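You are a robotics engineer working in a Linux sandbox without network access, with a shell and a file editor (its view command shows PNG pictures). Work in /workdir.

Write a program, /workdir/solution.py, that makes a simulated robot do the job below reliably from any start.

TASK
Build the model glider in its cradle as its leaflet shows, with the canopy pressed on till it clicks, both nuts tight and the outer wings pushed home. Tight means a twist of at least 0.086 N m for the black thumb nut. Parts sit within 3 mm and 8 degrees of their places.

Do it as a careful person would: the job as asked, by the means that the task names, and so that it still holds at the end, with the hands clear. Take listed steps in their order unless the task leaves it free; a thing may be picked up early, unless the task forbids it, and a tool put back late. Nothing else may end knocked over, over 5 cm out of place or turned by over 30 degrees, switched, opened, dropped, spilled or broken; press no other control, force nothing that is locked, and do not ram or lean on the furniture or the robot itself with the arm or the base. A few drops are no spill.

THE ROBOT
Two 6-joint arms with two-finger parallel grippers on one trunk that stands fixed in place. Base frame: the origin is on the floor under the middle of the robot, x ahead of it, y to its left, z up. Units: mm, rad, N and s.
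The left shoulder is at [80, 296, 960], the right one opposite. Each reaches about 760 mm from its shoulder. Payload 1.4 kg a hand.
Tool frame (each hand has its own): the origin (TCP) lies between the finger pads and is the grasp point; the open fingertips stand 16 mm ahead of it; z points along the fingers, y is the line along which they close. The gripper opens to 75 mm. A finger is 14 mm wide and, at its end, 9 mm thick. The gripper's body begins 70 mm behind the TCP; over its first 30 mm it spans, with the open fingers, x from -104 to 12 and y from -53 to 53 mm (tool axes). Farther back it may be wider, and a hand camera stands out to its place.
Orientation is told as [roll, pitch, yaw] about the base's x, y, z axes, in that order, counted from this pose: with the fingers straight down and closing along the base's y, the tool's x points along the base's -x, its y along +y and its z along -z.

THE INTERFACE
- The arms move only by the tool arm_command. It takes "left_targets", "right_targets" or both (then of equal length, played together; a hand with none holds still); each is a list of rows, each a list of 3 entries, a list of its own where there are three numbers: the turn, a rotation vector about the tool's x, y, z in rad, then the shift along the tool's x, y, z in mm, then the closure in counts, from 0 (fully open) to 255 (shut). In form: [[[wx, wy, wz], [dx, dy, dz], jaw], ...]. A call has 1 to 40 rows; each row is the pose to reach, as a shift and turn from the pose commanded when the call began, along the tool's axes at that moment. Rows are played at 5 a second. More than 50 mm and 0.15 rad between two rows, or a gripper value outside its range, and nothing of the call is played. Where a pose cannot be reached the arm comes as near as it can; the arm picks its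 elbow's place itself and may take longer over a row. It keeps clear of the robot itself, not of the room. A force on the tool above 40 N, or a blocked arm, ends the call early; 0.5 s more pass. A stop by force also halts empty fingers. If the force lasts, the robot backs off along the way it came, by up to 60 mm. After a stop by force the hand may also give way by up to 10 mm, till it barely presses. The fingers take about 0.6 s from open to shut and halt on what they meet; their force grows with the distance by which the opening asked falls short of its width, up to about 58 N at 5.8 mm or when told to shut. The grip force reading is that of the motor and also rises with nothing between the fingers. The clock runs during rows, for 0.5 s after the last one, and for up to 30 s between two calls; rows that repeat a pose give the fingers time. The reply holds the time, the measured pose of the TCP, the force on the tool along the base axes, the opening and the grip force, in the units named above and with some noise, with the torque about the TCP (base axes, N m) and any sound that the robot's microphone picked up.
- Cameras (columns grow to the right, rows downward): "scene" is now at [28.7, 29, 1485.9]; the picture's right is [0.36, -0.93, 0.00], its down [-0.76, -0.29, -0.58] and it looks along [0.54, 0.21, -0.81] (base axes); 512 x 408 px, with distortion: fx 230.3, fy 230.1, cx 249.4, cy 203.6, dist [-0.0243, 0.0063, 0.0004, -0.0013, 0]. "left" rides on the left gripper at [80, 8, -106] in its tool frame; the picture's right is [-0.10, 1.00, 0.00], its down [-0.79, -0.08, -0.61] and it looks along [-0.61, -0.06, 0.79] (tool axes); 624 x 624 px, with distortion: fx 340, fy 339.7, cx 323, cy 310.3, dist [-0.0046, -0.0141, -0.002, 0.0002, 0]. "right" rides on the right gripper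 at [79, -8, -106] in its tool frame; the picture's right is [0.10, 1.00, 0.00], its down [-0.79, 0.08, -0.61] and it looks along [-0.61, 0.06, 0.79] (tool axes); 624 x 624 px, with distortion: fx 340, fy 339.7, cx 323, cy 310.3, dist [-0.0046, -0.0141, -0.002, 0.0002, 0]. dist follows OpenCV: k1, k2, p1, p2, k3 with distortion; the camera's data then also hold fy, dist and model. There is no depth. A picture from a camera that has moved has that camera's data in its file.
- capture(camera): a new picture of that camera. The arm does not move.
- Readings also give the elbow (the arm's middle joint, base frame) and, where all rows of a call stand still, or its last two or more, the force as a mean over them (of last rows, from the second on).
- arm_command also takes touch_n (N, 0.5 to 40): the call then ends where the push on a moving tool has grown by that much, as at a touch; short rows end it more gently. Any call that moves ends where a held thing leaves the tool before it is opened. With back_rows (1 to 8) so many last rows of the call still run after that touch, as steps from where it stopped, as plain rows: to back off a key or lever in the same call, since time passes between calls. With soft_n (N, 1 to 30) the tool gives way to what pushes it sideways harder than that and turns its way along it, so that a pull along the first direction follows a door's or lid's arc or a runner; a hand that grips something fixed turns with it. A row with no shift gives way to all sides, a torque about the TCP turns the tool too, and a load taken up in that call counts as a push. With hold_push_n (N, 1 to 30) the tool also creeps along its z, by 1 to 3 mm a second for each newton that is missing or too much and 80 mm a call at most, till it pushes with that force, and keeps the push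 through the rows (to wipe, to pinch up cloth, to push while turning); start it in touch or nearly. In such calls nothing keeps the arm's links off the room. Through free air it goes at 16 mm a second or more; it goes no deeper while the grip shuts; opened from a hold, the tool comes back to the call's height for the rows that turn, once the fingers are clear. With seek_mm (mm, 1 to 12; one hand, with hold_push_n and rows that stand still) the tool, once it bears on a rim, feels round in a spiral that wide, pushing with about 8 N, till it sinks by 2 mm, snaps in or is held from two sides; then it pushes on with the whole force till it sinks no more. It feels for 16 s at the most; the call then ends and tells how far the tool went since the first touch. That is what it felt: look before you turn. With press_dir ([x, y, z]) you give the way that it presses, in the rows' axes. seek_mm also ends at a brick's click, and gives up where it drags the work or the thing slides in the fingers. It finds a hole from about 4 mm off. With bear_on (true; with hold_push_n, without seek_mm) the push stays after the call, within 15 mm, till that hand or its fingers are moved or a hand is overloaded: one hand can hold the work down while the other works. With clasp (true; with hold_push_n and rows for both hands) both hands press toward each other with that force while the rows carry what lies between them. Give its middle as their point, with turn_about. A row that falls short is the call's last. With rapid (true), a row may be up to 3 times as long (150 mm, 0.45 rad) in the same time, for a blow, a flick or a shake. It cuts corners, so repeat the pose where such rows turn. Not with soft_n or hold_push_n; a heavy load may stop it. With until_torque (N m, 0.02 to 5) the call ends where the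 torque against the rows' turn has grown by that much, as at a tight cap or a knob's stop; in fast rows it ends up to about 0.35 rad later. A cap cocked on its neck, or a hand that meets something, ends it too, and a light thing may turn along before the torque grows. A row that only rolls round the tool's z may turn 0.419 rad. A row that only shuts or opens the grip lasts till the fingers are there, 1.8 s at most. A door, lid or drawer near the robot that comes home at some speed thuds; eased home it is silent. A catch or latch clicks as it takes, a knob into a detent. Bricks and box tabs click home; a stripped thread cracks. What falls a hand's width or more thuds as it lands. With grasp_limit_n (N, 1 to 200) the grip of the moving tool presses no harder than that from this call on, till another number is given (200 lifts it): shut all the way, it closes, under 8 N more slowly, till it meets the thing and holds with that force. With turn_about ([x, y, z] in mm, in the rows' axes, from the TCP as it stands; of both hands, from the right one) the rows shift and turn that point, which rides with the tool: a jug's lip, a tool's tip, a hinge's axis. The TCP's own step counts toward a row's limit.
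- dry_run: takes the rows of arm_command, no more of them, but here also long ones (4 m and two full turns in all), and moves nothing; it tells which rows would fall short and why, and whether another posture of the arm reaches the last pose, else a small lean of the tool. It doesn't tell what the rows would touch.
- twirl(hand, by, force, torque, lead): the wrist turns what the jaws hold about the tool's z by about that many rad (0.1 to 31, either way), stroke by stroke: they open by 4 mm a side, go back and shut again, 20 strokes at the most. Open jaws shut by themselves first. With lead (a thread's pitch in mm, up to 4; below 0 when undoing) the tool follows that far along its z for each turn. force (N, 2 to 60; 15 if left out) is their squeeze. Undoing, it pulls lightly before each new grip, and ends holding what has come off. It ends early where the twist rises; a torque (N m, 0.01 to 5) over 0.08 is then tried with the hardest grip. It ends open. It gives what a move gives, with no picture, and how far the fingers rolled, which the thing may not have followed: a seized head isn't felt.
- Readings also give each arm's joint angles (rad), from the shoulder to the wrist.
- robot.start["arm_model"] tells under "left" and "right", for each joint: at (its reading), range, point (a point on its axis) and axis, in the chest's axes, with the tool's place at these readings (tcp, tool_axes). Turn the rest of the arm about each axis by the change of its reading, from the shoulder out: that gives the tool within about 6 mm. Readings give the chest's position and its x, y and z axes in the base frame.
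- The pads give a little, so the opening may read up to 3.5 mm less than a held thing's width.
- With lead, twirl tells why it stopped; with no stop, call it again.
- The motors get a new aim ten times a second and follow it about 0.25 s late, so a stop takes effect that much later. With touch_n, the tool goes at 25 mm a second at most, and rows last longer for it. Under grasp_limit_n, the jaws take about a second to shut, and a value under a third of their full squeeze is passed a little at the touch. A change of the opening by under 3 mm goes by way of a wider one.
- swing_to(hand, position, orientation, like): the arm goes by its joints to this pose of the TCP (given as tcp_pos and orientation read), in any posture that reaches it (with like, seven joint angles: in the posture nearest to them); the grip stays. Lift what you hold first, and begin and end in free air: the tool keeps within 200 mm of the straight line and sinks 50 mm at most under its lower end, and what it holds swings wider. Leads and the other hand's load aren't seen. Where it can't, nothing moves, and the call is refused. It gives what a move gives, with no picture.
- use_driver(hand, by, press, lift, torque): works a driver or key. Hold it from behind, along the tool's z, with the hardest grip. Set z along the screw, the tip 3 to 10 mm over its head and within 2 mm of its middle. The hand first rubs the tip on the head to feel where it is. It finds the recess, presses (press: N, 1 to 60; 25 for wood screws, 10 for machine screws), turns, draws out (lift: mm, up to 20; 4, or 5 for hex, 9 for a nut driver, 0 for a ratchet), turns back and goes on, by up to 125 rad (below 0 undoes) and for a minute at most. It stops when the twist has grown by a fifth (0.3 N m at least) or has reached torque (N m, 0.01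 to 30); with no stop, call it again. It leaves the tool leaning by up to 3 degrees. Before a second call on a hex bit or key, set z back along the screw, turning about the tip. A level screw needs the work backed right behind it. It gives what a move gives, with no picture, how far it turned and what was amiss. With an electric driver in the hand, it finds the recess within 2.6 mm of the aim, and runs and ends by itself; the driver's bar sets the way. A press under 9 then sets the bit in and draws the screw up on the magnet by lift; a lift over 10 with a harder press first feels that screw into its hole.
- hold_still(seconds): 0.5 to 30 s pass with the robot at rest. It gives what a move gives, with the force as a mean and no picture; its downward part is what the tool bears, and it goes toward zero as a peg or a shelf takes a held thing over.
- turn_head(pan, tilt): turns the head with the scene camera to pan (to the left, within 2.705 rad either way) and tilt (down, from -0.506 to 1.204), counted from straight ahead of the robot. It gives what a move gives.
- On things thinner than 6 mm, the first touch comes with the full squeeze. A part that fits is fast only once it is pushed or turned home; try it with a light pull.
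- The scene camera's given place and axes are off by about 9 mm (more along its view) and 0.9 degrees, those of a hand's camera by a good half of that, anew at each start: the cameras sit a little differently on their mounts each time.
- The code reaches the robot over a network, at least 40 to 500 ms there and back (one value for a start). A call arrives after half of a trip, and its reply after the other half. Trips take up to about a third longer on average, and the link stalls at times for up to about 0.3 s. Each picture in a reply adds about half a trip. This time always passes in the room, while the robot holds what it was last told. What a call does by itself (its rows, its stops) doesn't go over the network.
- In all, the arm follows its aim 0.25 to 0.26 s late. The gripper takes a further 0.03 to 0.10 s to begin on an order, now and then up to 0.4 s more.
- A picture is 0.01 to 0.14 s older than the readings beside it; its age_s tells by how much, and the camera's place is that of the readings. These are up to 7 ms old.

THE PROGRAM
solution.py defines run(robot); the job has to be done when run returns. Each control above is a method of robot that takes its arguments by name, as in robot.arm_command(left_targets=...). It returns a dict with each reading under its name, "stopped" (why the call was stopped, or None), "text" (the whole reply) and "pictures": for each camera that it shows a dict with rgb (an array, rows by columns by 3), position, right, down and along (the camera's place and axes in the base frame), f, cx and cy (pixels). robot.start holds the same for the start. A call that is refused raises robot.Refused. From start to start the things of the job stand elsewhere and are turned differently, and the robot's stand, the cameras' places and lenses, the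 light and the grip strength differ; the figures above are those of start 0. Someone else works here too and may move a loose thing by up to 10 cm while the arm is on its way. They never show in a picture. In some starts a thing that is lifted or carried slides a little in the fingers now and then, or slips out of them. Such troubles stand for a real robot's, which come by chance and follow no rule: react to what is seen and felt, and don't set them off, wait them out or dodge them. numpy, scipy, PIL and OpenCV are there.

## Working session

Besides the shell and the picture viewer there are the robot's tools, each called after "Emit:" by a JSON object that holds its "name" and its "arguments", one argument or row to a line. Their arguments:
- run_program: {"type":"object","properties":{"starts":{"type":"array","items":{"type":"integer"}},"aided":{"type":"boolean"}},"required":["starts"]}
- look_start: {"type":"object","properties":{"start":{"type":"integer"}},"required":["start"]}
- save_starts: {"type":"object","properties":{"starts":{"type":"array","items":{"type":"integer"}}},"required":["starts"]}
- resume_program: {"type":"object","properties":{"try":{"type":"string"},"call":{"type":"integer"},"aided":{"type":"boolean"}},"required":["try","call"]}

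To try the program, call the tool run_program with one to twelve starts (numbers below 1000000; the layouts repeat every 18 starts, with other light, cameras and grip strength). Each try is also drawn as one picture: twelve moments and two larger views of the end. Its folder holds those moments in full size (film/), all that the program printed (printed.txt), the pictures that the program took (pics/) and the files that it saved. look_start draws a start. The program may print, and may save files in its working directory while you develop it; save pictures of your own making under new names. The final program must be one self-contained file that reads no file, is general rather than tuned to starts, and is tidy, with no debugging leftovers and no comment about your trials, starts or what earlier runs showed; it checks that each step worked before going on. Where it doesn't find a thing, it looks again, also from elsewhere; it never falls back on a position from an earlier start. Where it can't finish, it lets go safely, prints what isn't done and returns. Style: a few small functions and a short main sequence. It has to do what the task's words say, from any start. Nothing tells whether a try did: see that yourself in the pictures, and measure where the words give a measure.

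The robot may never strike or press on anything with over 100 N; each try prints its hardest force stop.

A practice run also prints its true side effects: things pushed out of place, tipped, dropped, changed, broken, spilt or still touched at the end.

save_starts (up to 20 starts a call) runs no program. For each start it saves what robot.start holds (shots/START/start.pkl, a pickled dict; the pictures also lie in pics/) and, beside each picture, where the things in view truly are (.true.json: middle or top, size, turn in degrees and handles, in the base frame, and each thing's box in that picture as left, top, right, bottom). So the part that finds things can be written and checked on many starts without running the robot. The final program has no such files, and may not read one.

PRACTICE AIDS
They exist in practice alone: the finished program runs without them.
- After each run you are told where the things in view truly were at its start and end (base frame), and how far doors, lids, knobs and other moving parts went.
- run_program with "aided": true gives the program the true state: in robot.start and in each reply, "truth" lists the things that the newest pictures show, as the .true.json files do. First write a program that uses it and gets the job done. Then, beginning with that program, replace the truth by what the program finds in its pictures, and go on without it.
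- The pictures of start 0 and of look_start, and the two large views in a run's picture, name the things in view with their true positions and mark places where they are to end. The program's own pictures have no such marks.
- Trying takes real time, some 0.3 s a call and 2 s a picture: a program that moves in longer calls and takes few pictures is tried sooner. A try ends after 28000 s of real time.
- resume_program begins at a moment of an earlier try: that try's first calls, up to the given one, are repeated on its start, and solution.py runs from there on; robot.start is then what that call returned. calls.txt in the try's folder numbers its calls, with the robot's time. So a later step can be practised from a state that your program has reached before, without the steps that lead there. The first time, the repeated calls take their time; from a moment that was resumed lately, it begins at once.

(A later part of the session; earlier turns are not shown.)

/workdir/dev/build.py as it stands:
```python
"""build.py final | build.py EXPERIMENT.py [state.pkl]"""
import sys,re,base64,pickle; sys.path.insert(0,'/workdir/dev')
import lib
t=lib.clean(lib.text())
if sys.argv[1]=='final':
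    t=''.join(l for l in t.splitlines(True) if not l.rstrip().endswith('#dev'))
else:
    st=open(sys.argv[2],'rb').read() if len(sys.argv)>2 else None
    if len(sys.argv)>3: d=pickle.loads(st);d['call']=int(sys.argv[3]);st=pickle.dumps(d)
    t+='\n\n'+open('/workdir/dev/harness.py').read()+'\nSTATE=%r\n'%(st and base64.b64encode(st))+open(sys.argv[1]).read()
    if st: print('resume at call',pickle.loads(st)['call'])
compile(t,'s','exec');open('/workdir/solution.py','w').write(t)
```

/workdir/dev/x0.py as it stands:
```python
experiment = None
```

```bash
cd /workdir; export OMP_NUM_THREADS=1; python3 dev/build.py final; wc solution.py; awk '/^# -+ arms/{exit} {print}' solution.py | head -c 29500
```

```text
  2182  14734 116241 solution.py
"""Builds the model glider in its cradle, in the order of its leaflet. Units: mm, rad, N."""
import re
from collections import namedtuple
from contextlib import suppress
from copy import copy
from itertools import islice, pairwise, product

import cv2
import numpy as np
from numpy.lib.stride_tricks import sliding_window_view
from numpy.linalg import norm
from scipy.ndimage import maximum_filter1d
from scipy.optimize import least_squares
from scipy.spatial import ConvexHull
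from scipy.spatial.transform import Rotation

TABLE = 740.0
WORKSPACE = (160, 740), (-520, 620)


# ---------------------------------------------------------------- geometry

def rx(a):
    return np.array([[1, 0, 0], [0, np.cos(a), -np.sin(a)], [0, np.sin(a), np.cos(a)]])


def ry(a):
    return np.array([[np.cos(a), 0, np.sin(a)], [0, 1, 0], [-np.sin(a), 0, np.cos(a)]])


def rz(a):
    return np.array([[np.cos(a), -np.sin(a), 0], [np.sin(a), np.cos(a), 0], [0, 0, 1]])


def pose(position=(0, 0, 0), turn=np.eye(3)):
    matrix = np.eye(4)
    matrix[:3, :3], matrix[:3, 3] = turn, position
    return matrix


def inv(matrix):
    return pose(-matrix[:3, :3].T @ matrix[:3, 3], matrix[:3, :3].T)


def apply(matrix, points):
    return np.asarray(points, float) @ matrix[:3, :3].T + matrix[:3, 3]


def from_step(step):
    """The pose that a shift and a rotation vector stand for."""
    return pose(step[:3], Rotation.from_rotvec(step[3:6]).as_matrix())


def to_step(matrix):
    return np.r_[matrix[:3, 3], Rotation.from_matrix(matrix[:3, :3]).as_rotvec()]


def heading(matrix):
    return np.arctan2(matrix[1, 0] - matrix[0, 1], matrix[0, 0] + matrix[1, 1])


def raised(matrix, height):
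    return pose((0, 0, height)) @ matrix


def unit(vectors):
    return vectors / (norm(vectors, axis=-1, keepdims=True) + 1e-9)


def turn_onto(target, direction):
    """The least turn that takes the direction onto the target."""
    return Rotation.align_vectors([target], [direction])[0].as_matrix()


def spread(shift, turn):
    """Standard deviations of a pose, from mm and degrees."""
    return np.r_[np.ones(3) * shift, np.ones(3) * np.radians(turn)]


class Shape:
    """Convex solids (colour, corners) and flat marks (colour, outline, normal), sampled along their edges and faces.
    A solid without a colour is known only roughly: it hides and hinders, but its edges are not looked for."""

    def __init__(self, solids, marks=()):
        self.solids, self.marks = solids, marks
        self.corners = np.vstack([item[1] for item in (*solids, *marks)])
        self.low, self.high = self.corners.min(0), self.corners.max(0)
        self.middle = (self.low + self.high) / 2
        self.radius = norm(self.corners - self.middle, axis=1).max()
        hulls = [ConvexHull(corners) for _, corners in solids]
        planes = [np.unique(hull.equations.round(4), axis=0) for hull in hulls]
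        self.planes, self.first = np.vstack(planes), np.cumsum([0] + [len(p) for p in planes[:-1]])
        self.sample_edges(hulls)
        self.sample_faces(hulls)
        self.probes = np.vstack([self.corners, self.points[::max(2, len(self.points) // 350)], self.skin[:200]])

    def sample_edges(self, hulls):
        edges, base = [], 0
        for (colour, corners), hull in zip(self.solids, hulls):
            for i, k in np.argwhere(hull.neighbors > np.arange(len(hull.neighbors))[:, None]):
                one, other = hull.equations[[i, hull.neighbors[i, k]], :3]
                if one @ other < 0.9999:
                    edges.append((*(base + np.delete(hull.simplices[i], k)), one, other, one + other, one @ other < 0.6, colour))
            base += len(corners)
        for colour, corners, normal in self.marks:
            for k, corner in enumerate(corners):
                inward = corners.mean(0) - corner
                edges.append((base + k, base + (k + 1) % len(corners), normal, normal, inward, True, colour))
            base += len(corners)
        start, end, *traits = map(np.array, zip(*edges))
        length = norm(self.corners[end] - self.corners[start], axis=1)
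        count = np.maximum(1, np.round(length / np.clip(self.radius / 30, 0.7, 2))).astype(int)
        self.start, self.end, self.length = (np.repeat(v, count) for v in (start, end, length / count))
        self.normal1, self.normal2, self.outward, self.sharp, self.colour = (np.repeat(v, count, axis=0) for v in traits)
        self.share = np.concatenate([(np.arange(n) + 0.5) / n for n in count])[:, None]
        self.points = self.corners[self.start] * (1 - self.share) + self.corners[self.end] * self.share
        self.along = unit(self.corners[self.end] - self.corners[self.start])

    def sample_faces(self, hulls, count=500):
        random = np.random.default_rng(0)
        faces = np.vstack([hull.points[hull.simplices] for hull in hulls])
        area = norm(np.cross(faces[:, 1] - faces[:, 0], faces[:, 2] - faces[:, 0]), axis=1)
        chosen = random.choice(len(faces), count, p=area / area.sum())
        self.skin = np.einsum('nk,nkd->nd', random.dirichlet((1, 1, 1), count), faces[chosen])
        self.skin_normal = np.vstack([hull.equations[:, :3] for hull in hulls])[chosen]
        self.skin_colour = np.repeat([colour for colour, _ in self.solids], [len(h.simplices) for h in hulls])[chosen]

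    def distance(self, points):
        """A lower bound of each point's distance from the solids, negative inside."""
        return np.maximum.reduceat(points @ self.planes[:, :3].T + self.planes[:, 3], self.first, axis=1).min(1)

    def gap(self, points, most):
        """How near the points come to the solids, if nearer than the most."""
        near = points[((points > self.low - most) & (points < self.high + most)).all(1)]
        return min(self.distance(near).min(), most) if len(near) else most

    def hides(self, points, eye, grow):
        """Which points the solids, grown by so much, hide from the eye."""
        ray = eye - points
        nearest = np.clip(((self.middle - points) * ray).sum(1) / (ray * ray).sum(1), 0, 1)
        near = norm(points + nearest[:, None] * ray - self.middle, axis=1) < self.radius + 3
        room = grow - points[near] @ self.planes[:, :3].T - self.planes[:, 3]
        rate = ray[near] @ self.planes[:, :3].T + 1e-9
        enter = np.maximum.reduceat(np.where(rate < 0, room / rate, 0), self.first, axis=1)
        leave = np.minimum.reduceat(np.where(rate > 0, room / rate, 1), self.first, axis=1)
        near[near] = (np.maximum(enter, 0) < leave).any(1)
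        return near

    def outline(self, eye):
        """The edge samples that show from the eye, and which of them lie on the silhouette."""
        one, other = (((eye - self.points) * normal).sum(1) for normal in (self.normal1, self.normal2))
        shown = np.flatnonzero(np.where(self.sharp, np.maximum(one, other) > 0, one * other < 0) & (self.colour != ''))
        shown = shown[~self.hides(self.points[shown], eye, -0.15)]
        return shown, (one * other < 0)[shown]


class Thing:
    """A rigid body. Its place is given in its parent's frame, or in the base frame if it has none.
    Its anchor is the place that each new look at it starts from."""
    berth = 0  # how much farther than from other things the hands keep from it

    def __init__(self, name, shape, place=None, parent=None):
        self.name, self.shape, self.place, self.parent, self.anchor = name, shape, place, parent, place

    @property
    def pose(self):
        return self.parent.pose @ self.place if self.parent else self.place

    @property
    def middle(self):
        return apply(self.pose, self.shape.middle)

    def put(self, where, parent):
        self.parent, self.place = parent, from_step(to_step(inv(parent.pose) @ where if parent else where))

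    def rides_on(self, other):
        return self is other or (self.parent is not None and self.parent.rides_on(other))


# ---------------------------------------------------------------- models of the parts

UP, SPARE_SLOT = (0, 0, 1), (0, 80, 0)
COLOURS = {  # typical colour, tolerance of its tint, darkest and lightest value
    'mat': ((75, 115, 92), 0.03, 40, 190), 'white': ((240, 238, 232), 0.035, 130, 400), 'black': ((42, 44, 43), 0.05, 0, 75),
    'grey': ((107, 111, 111), 0.025, 60, 200), 'slate': ((54, 60, 54), 0.05, 30, 95), 'steel': ((160, 155, 155), 0.05, 70, 400), 'hole': ((120, 110, 100), 1.0, 0, 400),
    'blue': ((38, 64, 135), 0.08, 50, 230), 'red': ((226, 55, 48), 0.07, 110, 400), 'green': ((58, 185, 92), 0.05, 110, 300),
    'orange': ((237, 122, 38), 0.045, 150, 400), 'yellow': ((160, 135, 22), 0.06, 60, 400), 'brass': ((165, 128, 38), 0.045, 65, 400),
    'olive': ((74, 71, 29), 0.085, 30, 400), 'copper': ((130, 62, 20), 0.08, 35, 300), 'wood': ((152, 106, 61), 0.04, 60, 250), 'ply': ((205, 173, 116), 0.03, 120, 400)}


def mirrored(points):
    points = np.array(points, float)
    return np.vstack([points, points[::-1] * (1, -1, 1)])


def box(x0, x1, y0, y1, z0, z1):
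    return np.array(list(product((x0, x1), (y0, y1), (z0, z1))), float)


def slab(outline, z0, z1):
    return mirrored([(x, y, z) for z in (z0, z1) for x, y in outline])


def oblong(x0, x1, half, z):
    return mirrored([(x0, half, z), (x1, half, z)])


def ring(x, z, radius, count=16):
    angles = np.arange(count) * 2 * np.pi / count
    return np.c_[x + radius * np.cos(angles), radius * np.sin(angles), np.full(count, z)]


def upright(x, *profile, count=24):
    """A turned body on a vertical axis, from (height, radius) pairs."""
    return np.vstack([ring(x, z, radius, count) for z, radius in profile])


def lying(z, *profile, count=20):
    """A turned body along x, from (x, radius) pairs."""
    return upright(z, *profile, count=count)[:, ::-1]


def cradle_shape():
    def cheek(x0, x1, y0, y1, z0, z1):
        return np.array([(x, y, z) for x in (x0, x1) for y, z in ((y0, z0), (y1, z0), (y1, z1), (y0 + 4.46, z1), (y0, z1 - 2.26))])
    plate, half, end, top, post, post_half, inner, outer = 8.46, 23.54, 55.14, 29.76, 45.54, 14.40, 18.51, 40.99
    cheeks = [cheek(x0, x1, inner, half, top, 46.66) for x0, x1 in ((-end, -outer), (outer, end))]
    cheeks.append(cheek(188.05, 200.11, 9.44, post_half, post, 55.70))
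    solids = [('ply', slab([(-71.01, 36), (223.84, 36)], 0, plate)), ('wood', box(-end, end, -half, half, plate, top)),
              ('wood', box(182.18, 205.90, -post_half, post_half, plate, post))]
    return Shape(solids + [('wood', c * (1, side, 1)) for c in cheeks for side in (1, -1)], [('hole', oblong(-26.76, 34.45, 3.69, top), UP)])


def fuselage_shape():
    deck, half, seat, seat_half, tail, tail_half = 29.76, 17.82, 45.71, 13.71, 31.57, 9.15
    sections = [(-116.56, 2.92, 23.14, 15), (-110.58, 8.03, 26.55, 8), (-98.81, 12.78, 29.18, 3), (-80.57, 16.35, deck, 0),
                (-59.17, half, deck, 0), (50.91, half, deck, 0), (80.08, 13.51, deck, 8), (107.30, 6.74, deck, 18)]
    hull = mirrored([(x, w, top - drop) for x, w, top, _ in sections for drop in (0, 1)])
    belly = mirrored([point for x, w, top, low in sections for point in
                      ((x, w - 0.3, top - 1), (x, w - 0.3, 0.6 * low + 0.4 * top), (x, 0.7 * w, 0.9 * low + 0.1 * top), (x, 0.4 * w, low))])
    solids = [('white', hull), ('', belly), ('black', lying(23.75, (105, 5), (159, 5))), ('black', box(-30.60, 29.19, -3, 3, -8.09, 0)),
              ('white', slab([(-3.89, seat_half), (50.53, seat_half), (76.06, 9.75), (89.26, 6.03)], deck, seat)),
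              ('white', box(158.80, 232.09, -tail_half, tail_half, 17.77, tail))]
    for x, foot, top, radius in ((19.32, seat, 63.20, 2.4), (43.26, seat, 52.14, 2), (175.06, tail, 45.12, 2.4), (195.02, tail, 37.89, 2)):
        solids.append(('steel', upright(x, (foot, radius), (top, radius), count=12)))
    holes = [ring(-68.60, deck, 7.44, 24), oblong(-55.16, -14.16, 9.50, deck), oblong(65.27, 83.06, 2.87, seat), oblong(207.02, 226.86, 2.90, tail)]
    x0, x1, z0, z1 = -55.58, 44.25, 17.96, 22.00
    stripe = np.array([(x0, half, z0), (x1, half, z0), (x1, half, z1), (x0, half, z1)])
    return Shape(solids, [('hole', hole, UP) for hole in holes] + [('hole', stripe * (1, side, 1), (0, side, 0)) for side in (1, -1)])


def aerofoil(y, front=-28, rear=28, thickness=1.0):
    profile = [(-28, 0), (-28, 4.52), (-25.23, 7.15), (-17.18, 9.60), (-8, 10), (6.29, 8.37), (28, 2.96), (28, 0)]
    return np.array([(front + (x + 28) / 56 * (rear - front), y, z * thickness) for x, z in profile])


def centre_shape():
    end, front, rear, under, over, slope = 44.37, -13.12, -3.19, 3.21, 6.16, 0.12
    sections = ((end, 0, 0), (65.29, 0, 0), (70.24, 2.47, 0.96))
    tongue = np.array([(x, y, z + slope * (y - end)) for y, dx, dz in sections for x in (front + dx, rear - dx) for z in (under + dz, over - dz)])
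    return Shape([('white', mirrored(aerofoil(end))), ('black', tongue), ('black', tongue * (1, -1, 1))],
                 [('hole', ring(-10.13, 9.85, 2.84), UP), ('hole', ring(13.83, 6.05, 2.34), UP)])


def wing_shape(colour, side):
    joint = aerofoil(40.23)
    outer = [joint, aerofoil(110.49, -25.94, 24.84, 0.87), aerofoil(155.09, -20.12, 20.91, 0.66), aerofoil(170, -9.25, 16.84, 0.41)]
    x0, x1, z0, z1 = -13.67, -2.60, 3.43, 6.82
    socket = np.array([(x0, 0, z0), (x1, 0, z0), (x1, 0, z1), (x0, 0, z1)])
    return Shape([('white', np.vstack([aerofoil(0), joint]) * (1, side, 1)), (colour, np.vstack(outer) * (1, side, 1))],
                 [('hole', socket, (0, -side, 0))])


def tailplane_shape():
    top, tip = 5.74, 66.18
    return Shape([('orange', slab([(-21.29, 12.00), (-10.30, 58.09), (-1.22, tip), (21, tip)], 0, top))],
                 [('hole', ring(-7.19, top, 2.93), UP), ('hole', ring(12.84, top, 2.41), UP)])


def pod_shape():
    axis, radius, rear, hub, prop, half, tab = 48.75, 9.15, 12.06, 19.08, 22.10, 4.46, 8.59
    stations = ((3, 0.5, 2.41), (15.41, 1.09, 4.09), (30.24, 0.8, 2.17))
    blade = np.array([(prop + s * dx, y, s * dz) for y, dx, dz in stations for s in (1, -1)] + [(prop + 1, 13, 0), (prop - 1, 13, 0)])
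    return Shape([('grey', lying(axis, (-22.15, 2.20), (-17.07, 7.13), (-9.11, radius), (rear, radius))),
                  ('copper', lying(axis, (rear, 7.5), (hub, 7.5))), ('black', lying(axis, (hub, 3.75), (24.70, 3.58), (29.49, 0.5), count=10)),
                  ('black', blade + (0, 0, axis)), ('black', blade * (1, -1, -1) + (0, 0, axis)),
                  ('slate', box(-10.57, 10.49, -half, half, 12, axis - 7)), ('slate', box(-tab, tab, -2.5, 2.5, 0, 12))])


def fin_shape():
    top = 55.86
    outline = ((-12.14, 0), (4.82, 51.88), (9.84, top), (25.66, top), (29.83, 51.95), (25.81, 0))
    return Shape([('blue', mirrored([(x, 3, z) for x, z in outline])), ('wood', box(-9.5, 9.5, -2.5, 2.5, -11, 0))])


def canopy_shape():
    sections = ((-46, 5.68, 1.77), (-37.92, 12.07, 10.95), (-23.34, 16.35, 17.62), (0.08, 17.39, 21.23), (24.62, 17.27, 20.98), (46, 16.47, 19.01))
    arch = np.abs([(np.cos(a), np.sin(a)) for a in np.linspace(0, np.pi / 2, 7)]) ** 0.63
    return Shape([('blue', mirrored([(x, half * c, height * s) for x, half, height in sections for c, s in arch]))])


def battery_shape():
    label = 16.88
    return Shape([('yellow', box(-20, 20, -9, 9, 0, 24))], [('yellow', oblong(-label, label, 6.39, 24), UP)])


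def weight_shape():
    """The weight, whose bright side mirrors the mat."""
    return Shape([('olive', upright(0, (0, 5.5), (1.5, 7), (22, 7))), ('brass', upright(0, (22, 7), (22.5, 7), (24, 5.5)))])


def nut_shape():
    return Shape([('black', upright(0, (0, 7.9), (1, 8.9), (10, 8.9), (11, 7.9)))])


def rack_shape(front, rear, half, rail):
    """A holder's plate and its two rails, under a part that lies on them."""
    return Shape([('', box(front, rear, -half, half, -18, -12))]
                 + [('', box(front + 5, rear - 5, y - 4, y + 4, -12, 0)) for y in (rail, -rail)])


def trestle_shape():
    """The fuselage's holder, under the fuselage."""
    cheeks = [box(x, x + 20, y, y + 8, 0, 16) for x, y in product((-60, 36), (-26, 18))]
    return Shape([('', block) for block in (box(-61, 189, -26, 26, -16, 0), box(165, 189, -15, 15, 0, 16), *cheeks)])


def stand_shape():
    """The fin's holder with its spare slot, under the fin."""
    return Shape([('wood', box(-25, 25, -20, 100, -20, 0))], [('hole', oblong(-10.3, 10.3, 3.3, 0) + SPARE_SLOT, UP)])


def finger_shape(side):
    """A finger in the tool's frame, with the jaws shut."""
    sections = ((16, -6.6, 5.7, 0.3, 2.7), (2.2, -18.6, 5.8, 0.35, 5.0), (-12.8, -31.9, 5.9, 1.15, 7.7), (-54.4, -68.7, 6.2, 3.5, 25.0))
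    corners = np.array([(x, side * y, z) for z, far, near, inner, outer in sections for x in (far, near) for y in (inner, outer)])
    return Shape([('', corners[k:k + 8]) for k in (0, 4, 8)] + [('', box(-97, 6.2, -25 * side, 26 * side, -64, -55))],
                 [('hole', corners[[2, 6, 14, 15, 11, 3]], (1, 0, 0)), ('hole', corners[[0, 4, 12, 14, 6, 2]], (0, -side, 0))])


def hand_shape():
    """The gripper's body, the wrist and the camera on its stalk, in the tool's frame."""
    camera = apply(pose((80, 0, -106), ry(-0.66)), box(-15, 15, -24, 24, -28, 0))
    return Shape([('black', box(-104, 12, -53, 53, -100, -62)), ('', upright(-44, (-200, 70), (-125, 70), (-100, 35), count=8)),
                  ('black', camera), ('', box(0, 85, -20, 20, -140, -112))])


# ---------------------------------------------------------------- vision

class Picture:
    """A picture with its camera's pose, its colours balanced on the green mat."""

    def __init__(self, shot, camera):
        self.camera, self.maps = camera, {}
        self.matrix = np.array([[shot['f'], 0, shot['cx']], [0, shot['fy'], shot['cy']], [0, 0, 1]])
        self.dist = np.array(shot['dist'], float)
        self.rgb = shot['rgb'].astype('f4')
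        hue, saturation, value = cv2.split(cv2.cvtColor(self.rgb, cv2.COLOR_RGB2HSV))
        mat = (abs(hue - 145) < 30) & (abs(saturation - 0.37) < 0.17) & (value > 40)
        gain = COLOURS['mat'][0] / np.median(self.rgb[mat], axis=0) if mat.mean() > 0.02 else np.ones(3)
        self.tint, self.light = tint_and_light(cv2.GaussianBlur(self.rgb, (0, 0), 0.6) * gain.astype('f4'))
        self.free = np.pad(np.ones(np.array(mat.shape) - 12, 'u1'), 6)

    @property
    def eye(self):
        return self.camera[:3, 3]

    def cover(self, things):
        """Leaves out the part of the picture that these things take up."""
        for thing in things:
            for _, corners in thing.shape.solids[:1 if thing.name in ('left', 'right') else None]:
                outline = cv2.convexHull(self.project(apply(thing.pose, corners)).clip(-3000, 3000).round().astype('i4'))
                cv2.fillConvexPoly(self.free, outline, 0)
                cv2.polylines(self.free, [outline], True, 0, 6)

    def project(self, points):
        local = (points - self.eye) @ self.camera[:3, :3]
        x, y = (local[..., k] / np.maximum(local[..., 2], 1e-3) for k in (0, 1))
        k1, k2, p1, p2, _ = self.dist
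        r2 = np.minimum(x * x + y * y, 2.5)
        radial = 1 + k1 * r2 + k2 * r2 * r2
        u, v = x * radial + 2 * p1 * x * y + p2 * (r2 + 2 * x * x), y * radial + p1 * (r2 + 2 * y * y) + 2 * p2 * x * y
        return np.stack([u, v], -1) * np.diag(self.matrix)[:2] + self.matrix[:2, 2]

    def is_free(self, pixels):
        at = np.clip(pixels.round(), 0, np.array(self.free.shape[::-1]) - 1).astype(int)
        return self.free[at[..., 1], at[..., 0]] > 0

    def shows(self, points, blockers=(), grow=0.4):
        shown = self.is_free(self.project(points))
        for thing in blockers:
            into = inv(thing.pose)
            shown[shown] = ~thing.shape.hides(apply(into, points[shown]), apply(into, self.eye), grow)
        return shown

    def likeness(self, colour):
        """For each pixel, from 0 to 1, how well it suits the colour."""
        if colour not in self.maps:
            rgb, tolerance, darkest, lightest = COLOURS[colour]
            off_tint = norm(self.tint - tint_and_light(np.array(rgb, 'f4'))[0], axis=-1) / tolerance
            off_light = (self.light - np.clip(self.light, np.log(darkest + 10), np.log(lightest + 10))) / 0.15
            self.maps[colour] = np.exp(-0.5 * (off_tint ** 2 + off_light ** 2)).astype('f4')
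        return self.maps[colour]

    def suits(self, colours, pixels):
        """The likeness at rows of pixels, each row for its own colour."""
        result = np.zeros(pixels.shape[:2], 'f4')
        for colour in set(colours):
            result[colours == colour] = pick(self.likeness(colour), pixels[colours == colour])
        return result


def camera_pose(shot):
    return pose(shot['position'], Rotation.from_matrix(np.c_[shot['right'], shot['down'], shot['along']]).as_matrix())


def tint_and_light(rgb):
    return (rgb + 12) / (rgb + 12).sum(-1, keepdims=True), np.log(rgb.max(-1) + 10)


def pick(image, pixels, kind=cv2.INTER_LINEAR):
    return cv2.remap(image, pixels.astype('f4'), None, kind, borderMode=cv2.BORDER_REPLICATE)


def trace(picture, thing, scene):
    """The thing's edge samples that the picture should show: points, pixels, outward normals in the picture,
    their shift per mm of the point's shift, lengths in pixels, colours, and which lie on the silhouette."""
    shape, where = thing.shape, thing.pose
    index, rim = shape.outline(apply(inv(where), picture.eye))
    points = apply(where, shape.points[index])
    shown = picture.shows(points, [other for other in scene if other is not thing])
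    index, rim, points = index[shown], rim[shown], points[shown]
    pixels = picture.project(points)
    slope = np.stack([(picture.project(points + 0.01 * axis) - pixels) / 0.01 for axis in np.eye(3)], 2)
    along, outward = (np.einsum('nij,nj->ni', slope, v[index] @ where[:3, :3].T) for v in (shape.along, shape.outward))
    normal = unit(along[:, ::-1] * (1, -1))
    normal *= np.where((normal * outward).sum(1) < 0, -1, 1)[:, None]
    length = norm(along, axis=1) * shape.length[index]
    return points, pixels, normal, np.einsum('ni,nij->nj', normal, slope), length, shape.colour[index], rim, index


def edge_profile(picture, pixels, normal, colours, reach):
    """Along each normal, in half pixels out to the reach: the picture's gradient, and from 0 to 1 how much it looks like that edge."""
    offsets = np.arange(-reach - 0.5, reach + 0.6, 0.5)
    line = pixels[:, None] + offsets[:, None] * normal[:, None]
    across = (normal[:, ::-1] * (1, -1))[:, None]
    rgb = sum(pick(picture.rgb, line + k * across, cv2.INTER_CUBIC) for k in (-1, 0, 1)) / 3
    gradient = norm(rgb[:, 2:] - rgb[:, :-2], axis=2)
    inside = picture.suits(colours, line[:, 1:-1] - 1.8 * normal[:, None])
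    peak = gradient >= maximum_filter1d(gradient, 5, axis=1)
    strength = np.maximum(gradient - 3, 0)
    return gradient, peak * strength / (strength + 8) * (0.3 + 0.7 * inside)


def gather(pictures, things, scene, pivot, reach):
    """For all shown edge samples: their outward shift in pixels per step of the pivot, their weights and their profiles."""
    rows = []
    for picture, thing in product(pictures, things):
        points, pixels, normal, slope, length, colours, rim, _ = trace(picture, thing, scene)
        if len(points):
            shift = np.c_[slope @ pivot[:3, :3], np.cross(points - pivot[:3, 3], slope) @ pivot[:3, :3], rim]
            rows.append((shift, np.minimum(length, 4), *edge_profile(picture, pixels, normal, colours, reach)))
    return [np.concatenate(column) for column in zip(*rows)]


def coarse_step(shift, weight, likely, sigma, reach):
    """The step that lays the most edge samples on likely edges, by an annealed random search."""
    random = np.random.default_rng(0)
    rows = random.choice(len(weight), 250, p=weight / weight.sum())
    shift, likely = shift[rows, :6], likely[rows]
    steps = random.normal(size=(3000, 6)) * sigma * random.uniform(0.3, 1.3, (3000, 1))
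    for blur in np.geomspace(max(reach / 8, 1.2), 0.8, 5):
        near = np.exp(-0.5 * (np.arange(-6, 6.1, 0.5) / blur) ** 2)
        padded = np.pad(likely, ((0, 0), (13, 13)))
        table = (sliding_window_view(padded, len(near), axis=1) * near).max(2)
        at = np.clip(np.rint(2 * (steps @ shift.T + reach) + 1).astype(int), 0, table.shape[1] - 1)
        score = 60 * table[np.arange(len(rows)), at].mean(1) - 0.5 * ((steps / sigma) ** 2).sum(1)
        best = steps[np.argsort(-score)[:60]]
        scatter = np.linalg.inv(6 * shift.T @ shift / len(rows) / blur ** 2 + np.diag(4 / sigma ** 2))
        steps = np.vstack([best, np.repeat(best, 16, 0) + random.normal(size=(960, 6)) @ np.linalg.cholesky(scatter).T])
    return best[0]


def nearest_edges(gradient, likely, reach):
    """For each profile, the offset of its likeliest edge near the middle, and how likely that is."""
    offsets = np.arange(-reach, reach + 0.1, 0.5)
    at = 1 + (likely * np.exp(-0.5 * (offsets / (0.55 * reach)) ** 2))[:, 1:-1].argmax(1)
    before, here, after = (gradient[np.arange(len(at)), at + k] for k in (-1, 0, 1))
    fraction = np.clip(0.25 * (before - after) / np.minimum(before + after - 2 * here, -1e-6), -0.25, 0.25)
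    return offsets[at] + fraction, likely[np.arange(len(at)), at]


def fit(pictures, thing, sigma, scene, pivot=None):
    """Moves the thing, with all that rides on it, until its edges lie on those in the pictures. Sigma tells how far off
    it may be, along and about the pivot's axes. Returns the share of its outline that the pictures bear out."""
    things = [other for other in scene if other.rides_on(thing)]
    pivot = pose(thing.middle, thing.pose[:3, :3]) if pivot is None else pivot
    grip, step = inv(pivot) @ thing.pose, np.zeros(7)
    prior = np.diag(np.r_[sigma, 0.25] ** -2.0)
    for stage, reach in enumerate((2, 0, 4, 3, 2.5, 2.5)):
        reach = reach or np.clip(np.ceil(2.5 * np.percentile(norm(shift[:, :6] * sigma, axis=1), 95)), 5, 40)
        rows = gather(pictures, things, scene, pivot @ from_step(step), reach)
        if not rows or rows[1].sum() < 25:
            return 0.0
        shift, weight, gradient, likely = rows
        if stage == 1:
            step[:6] = coarse_step(shift, weight, likely, sigma, reach)
        elif stage > 1:
            offset, sure = nearest_edges(gradient, likely, reach)
            offset, change = offset - shift[:, 6] * step[6], np.zeros(7)
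            for _ in range(4):
                miss = offset - shift @ change
                trust = weight * sure / (1 + (miss / (reach / 4)) ** 2) ** 2 / (1 + weight.sum() / 1200)
                change = np.linalg.solve(shift.T * trust @ shift + prior, shift.T @ (trust * offset) - prior @ step)
            step += change
        thing.put(pivot @ from_step(step) @ grip, thing.parent)
    return float(np.average(np.minimum(sure / 0.5, 1) * np.exp(-0.5 * (miss / 0.9) ** 2), weights=weight))


def colour_scores(picture, shape, poses):
    """For each pose, how well the faces' colours show within the outline and not just outside of it."""
    skin = np.flatnonzero((shape.skin_colour != '') & (shape.distance(shape.skin) > -0.2))[:110]
    edge = np.random.default_rng(0).choice(np.flatnonzero((shape.normal1 != shape.normal2).any(1) & (shape.colour != '')), 260)
    turns, shifts = poses[:, :3, :3], poses[:, None, :3, 3]
    view = unit(np.einsum('nji,nj->ni', turns, picture.eye - poses[:, :3, 3]) - shape.middle)
    margin = 2 + 2 * norm(picture.eye - poses[0, :3, 3]) / picture.matrix[0, 0]
    facing = np.maximum(shape.skin_normal[skin] @ view.T, 0)
    on_rim = (shape.normal1[edge] @ view.T) * (shape.normal2[edge] @ view.T) < 0
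    inside, outside = (picture.project(points @ turns.transpose(0, 2, 1) + shifts).transpose(1, 0, 2)
                       for points in (shape.skin[skin], shape.points[edge] + margin * unit(shape.outward[edge])))
    within = np.where(picture.is_free(inside), picture.suits(shape.skin_colour[skin], inside), 0.3)
    beyond = np.where(picture.is_free(outside), picture.suits(shape.colour[edge], outside), 0.3)
    return (within * facing).sum(0) / (facing.sum(0) + 1e-6) * (1 - (beyond * on_rim).sum(0) / (on_rim.sum(0) + 1e-6))


def level_poses(places, rest):
    """The resting pose, turned about the vertical and shifted, for rows of (x, y, heading)."""
    poses = np.tile(np.eye(4), (len(places), 1, 1))
    poses[:, :3, :3], poses[:, :2, 3] = Rotation.from_euler('z', places[:, 2:]).as_matrix(), places[:, :2]
    return poses @ rest


def guesses(picture, shape, rest, blockers, count=3):
    """The likeliest few poses of a shape that rests so somewhere on the table, judged by colours."""
    random, middle = np.random.default_rng(0), apply(rest, shape.middle)
    rest, pitch = pose(-middle * (1, 1, 0)) @ rest, np.clip(shape.radius / 5, 3, 12)
    upward = (shape.skin_normal @ rest[2, :3] > 0.5) & (shape.distance(shape.skin) > -0.2)
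    colour = max(COLOURS, key=list(shape.skin_colour[upward]).count)
    height = apply(rest, shape.skin[upward & (shape.skin_colour == colour)])[:, 2].mean()
    grid = np.array(list(product(np.arange(*WORKSPACE[0], pitch), np.arange(*WORKSPACE[1], pitch), [height])))
    grid = grid[picture.shows(grid)]
    size = int(np.clip(shape.radius * picture.matrix[0, 0] / (picture.eye[2] - TABLE) / 2, 1, 15))
    near_mat = cv2.dilate(picture.likeness('mat'), np.ones((4 * size + 9,) * 2))
    promise = cv2.blur(picture.likeness(colour), (size, size)) * np.maximum(near_m
```

```bash
cd /workdir; awk '{ if (length($0)>150) n++; if (length($0)>130) m++ } END {print n, m}' solution.py; grep -nE "say\(|note\(|show\(|snapshot|fmt\(|#dev|time\." solution.py | head; cat dev/lib.py; cat dev/harness.py | head -70
```

```text
12 80
"""loads src/*.py into one namespace; ~numbers in the models are parameters"""
import glob,re,numpy as np,types
import os
def text(files=None):
    return '\n\n'.join(open(f).read() for f in sorted(glob.glob(os.environ.get('SRC','/workdir/src')+'/*.py')) if files is None or int(f.split('/')[-1][:2])<=files).replace('~~','@@')
def clean(t): return re.sub(r'~(-?\d)',r'\1',t)
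def load(files=None):
    m=types.ModuleType('sol');m.note=m.show=m.say=m.snapshot=lambda *a,**k:None;exec(compile(clean(text(files)),'sol.py','exec'),vars(m));return m
def shot(d):
    import cv2
    K=d['K'];return dict(rgb=cv2.imread(d['file'])[...,::-1].copy(),f=K[0,0],fy=K[1,1],cx=K[0,2],cy=K[1,2],dist=d['dist'])
def overlay(L,p,things,scene,scale=3,crop=None,pad=10,flip=True):
    import cv2
    im=cv2.resize(p.rgb.astype('u1'),None,fx=scale,fy=scale,interpolation=cv2.INTER_CUBIC);U=[np.zeros((0,2))]
    for t in things:
        uv=L.trace(p,t,scene)[1];U.append(uv)
        for u in np.rint((uv+.5)*scale-.5).astype(int): im[u[1],u[0]]=(255,0,255);im[u[1]-1,u[0]]=(255,255,255)
    U=np.vstack(U)
    if crop is None: crop=[*np.clip(U.min(0)-pad,0,600),*np.clip(U.max(0)+pad,20,624)] if len(U) else [0,0,624,624]
    im=im[int(crop[1]*scale):int(crop[3]*scale),int(crop[0]*scale):int(crop[2]*scale)]
    return im[::-1,::-1].copy() if flip else im
# ---- development harness (appended by dev/build.py)
import pickle, traceback, time, base64
LOG, TEXT, PICS, CALLS = [], [], [], [0]; cv2.setNumThreads(1)
def fmt(v, n=1): return '[' + ' '.join('%.*f' % (n, x) for x in v) + ']'
def say(*a, loud=False):
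    s = '%d ' % CALLS[0] + ' '.join(map(str, a)); TEXT.append(s)
    if loud: TEXT[-1] += ' !!'
    if 'END' in s or 'Traceback' in s: print(s)
def note(tag, arm, goal=None):
    s = ''
    if goal is not None:
        s = 'err %s rot %s' % (fmt(arm.pose[:3, 3] - goal[:3, 3]), fmt(np.degrees(Rotation.from_matrix(arm.pose[:3, :3] @ goal[:3, :3].T).as_rotvec())))
    say(tag, arm.name[0], 'z%.1f' % arm.pose[2, 3], s, 'lag', fmt((forward(arm.aim) - forward(arm.joints))[:3, 3]), 'F', fmt(arm.force, 0), 'T', fmt(arm.torque, 2), 'dj', fmt((arm.aim - arm.joints) * 1000, 0), 'w%.1f' % arm.width)
def show(bench, thing, pictures, before, support):
    p = pictures[-1]; now = thing.pose; c = thing.shape.middle
    say('FIT', thing.name, 'q%.2f' % support, 'at', fmt(now[:3, 3]), fmt(np.degrees(Rotation.from_matrix(now[:3, :3]).as_rotvec())), 'moved', fmt(apply(now, c) - apply(before, c)), fmt(np.degrees(Rotation.from_matrix(now[:3, :3] @ before[:3, :3].T).as_rotvec())))
    scene = [t for t in bench.things if t.name != thing.name] + [thing]
    uv = [trace(p, t, scene)[1] for t in scene if t.rides_on(thing)]
    PICS.append(dict(call=p.shot['call'], at=CALLS[0], name=thing.name, uv=np.vstack(uv).astype('f4'), q=support, camera=p.camera, pose=now, before=before, joints=getattr(p, 'joints', None), free=np.packbits(p.free), scene={t.name: t.pose for t in scene}))
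class Recorder:
    def __init__(s, robot): s.r, s.start, s.Refused = robot, robot.start, robot.Refused
    def __getattr__(s, name):
        def call(**kw):
            rep = getattr(s.r, name)(**kw); CALLS[0] += 1
            for p in rep.get('pictures', {}).values(): p['call'] = CALLS[0]
            LOG.append(dict(n=CALLS[0], name=name, kw=kw, rep={k: v for k, v in rep.items() if k not in ('pictures', 'arm_model')}, pics={c: {k: v for k, v in p.items() if k != 'rgb'} for c, p in rep.get('pictures', {}).items()}))
            odd = [l for l in rep['text'].split('\n') if not re.match(r'time|left_|right_|chest|head pan|taken|(left|right) joints allow|truth', l)]
            if odd or rep.get('stopped'): say('  >>', name, rep.get('stopped'), '|', ' '.join(odd)[:400])
            return rep
        return call
def snapshot(bench, tag):
    things = {t.name: (t.place, t.parent.name if t.parent else None) for t in bench.things}
    arms = {a.name: {k: v for k, v in vars(a).items() if isinstance(v, (np.ndarray, int, float)) or k == 'sightings'} for a in bench.arms}
    pickle.dump(dict(things=things, arms=arms, call=CALLS[0]), open('state_%s.pkl' % tag.replace(' ', '_'), 'wb')); say('STATE', tag, 't=%.0f cpu=%.0f' % (time.time() - T0, time.process_time())); flush()
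def restore(robot, state):
    start = robot.start
    robot.start = dict(BLANK); bench = Bench(robot); robot.start = start
    every = {t.name: t for t in [bench.cradle, *bench.arms, *bench.parts.values(), *[p.holder for p in bench.parts.values() if p.holder]]}
    for a in bench.arms:
        vars(a).update(state['arms'][a.name])
        for side, finger in a.fingers.items(): finger.place = pose((0, side * a.width / 2, 0))
    for n, (place, parent) in state['things'].items():
        every[n].place, every[n].parent = place, every.get(parent)
        if parent in ('left', 'right'): every[parent].load = every[n]
    bench.fixtures = fixtures(bench.cradle); CALLS[0] = state['call']
    return bench
BLANK = {h + k: v for h in ('left', 'right') for k, v in (('_orientation', [0, 0, 0]), ('_tcp_pos', [350, 0, 980]), ('_width', 75), ('_ft_torque', [0, 0, 0]), ('_wrist_force', [0, 0, 0]))}
BLANK['text'] = ''
BLANK['pictures'] = {h: dict(position=[0, 0, 0], right=[1, 0, 0], down=[0, 1, 0], along=[0, 0, 1]) for h in ('left', 'right')}
main = run
def run(robot):
    global T0
    T0 = time.time(); robot = Recorder(robot)
    for p in robot.start.get('pictures', {}).values(): p['call'] = 0
    try:
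        experiment(restore(robot, pickle.loads(base64.b64decode(STATE))) if STATE else Bench(robot)) if experiment else main(robot)
    except Exception:
        say(traceback.format_exc()[-900:], loud=True)
    finally:
        say('END t=%.0f cpu=%.0f' % (time.time() - T0, time.process_time()), loud=True); flush(); pickle.dump(dict(log=LOG, fits=PICS, start={k: {c: {a: b for a, b in p.items() if a != 'rgb'} for c, p in v.items()} if k == 'pictures' else v for k, v in robot.start.items()}), open('log.pkl', 'wb'))
def flush(): open('notes.txt', 'w').write('\n'.join(TEXT) + '\n')
```

```bash
cd /workdir; export OMP_NUM_THREADS=1; timeout 280 python3 dev/mock.py "(3,)" 2>&1 | tail -3 | cut -c1-400; python3 dev/build.py dev/x0.py; cp -r src old/src_034
```

```text
3 28s 335 calls STOPOVER fin left 1.3 [530.4 176.9 760.0 0.0 0.0 0.5] | POKE right 2.5 [-12 -52 3 39 -37 87] | PRESS left [-13 5 23 -16 -43 -38] | st left24 | st left8
```

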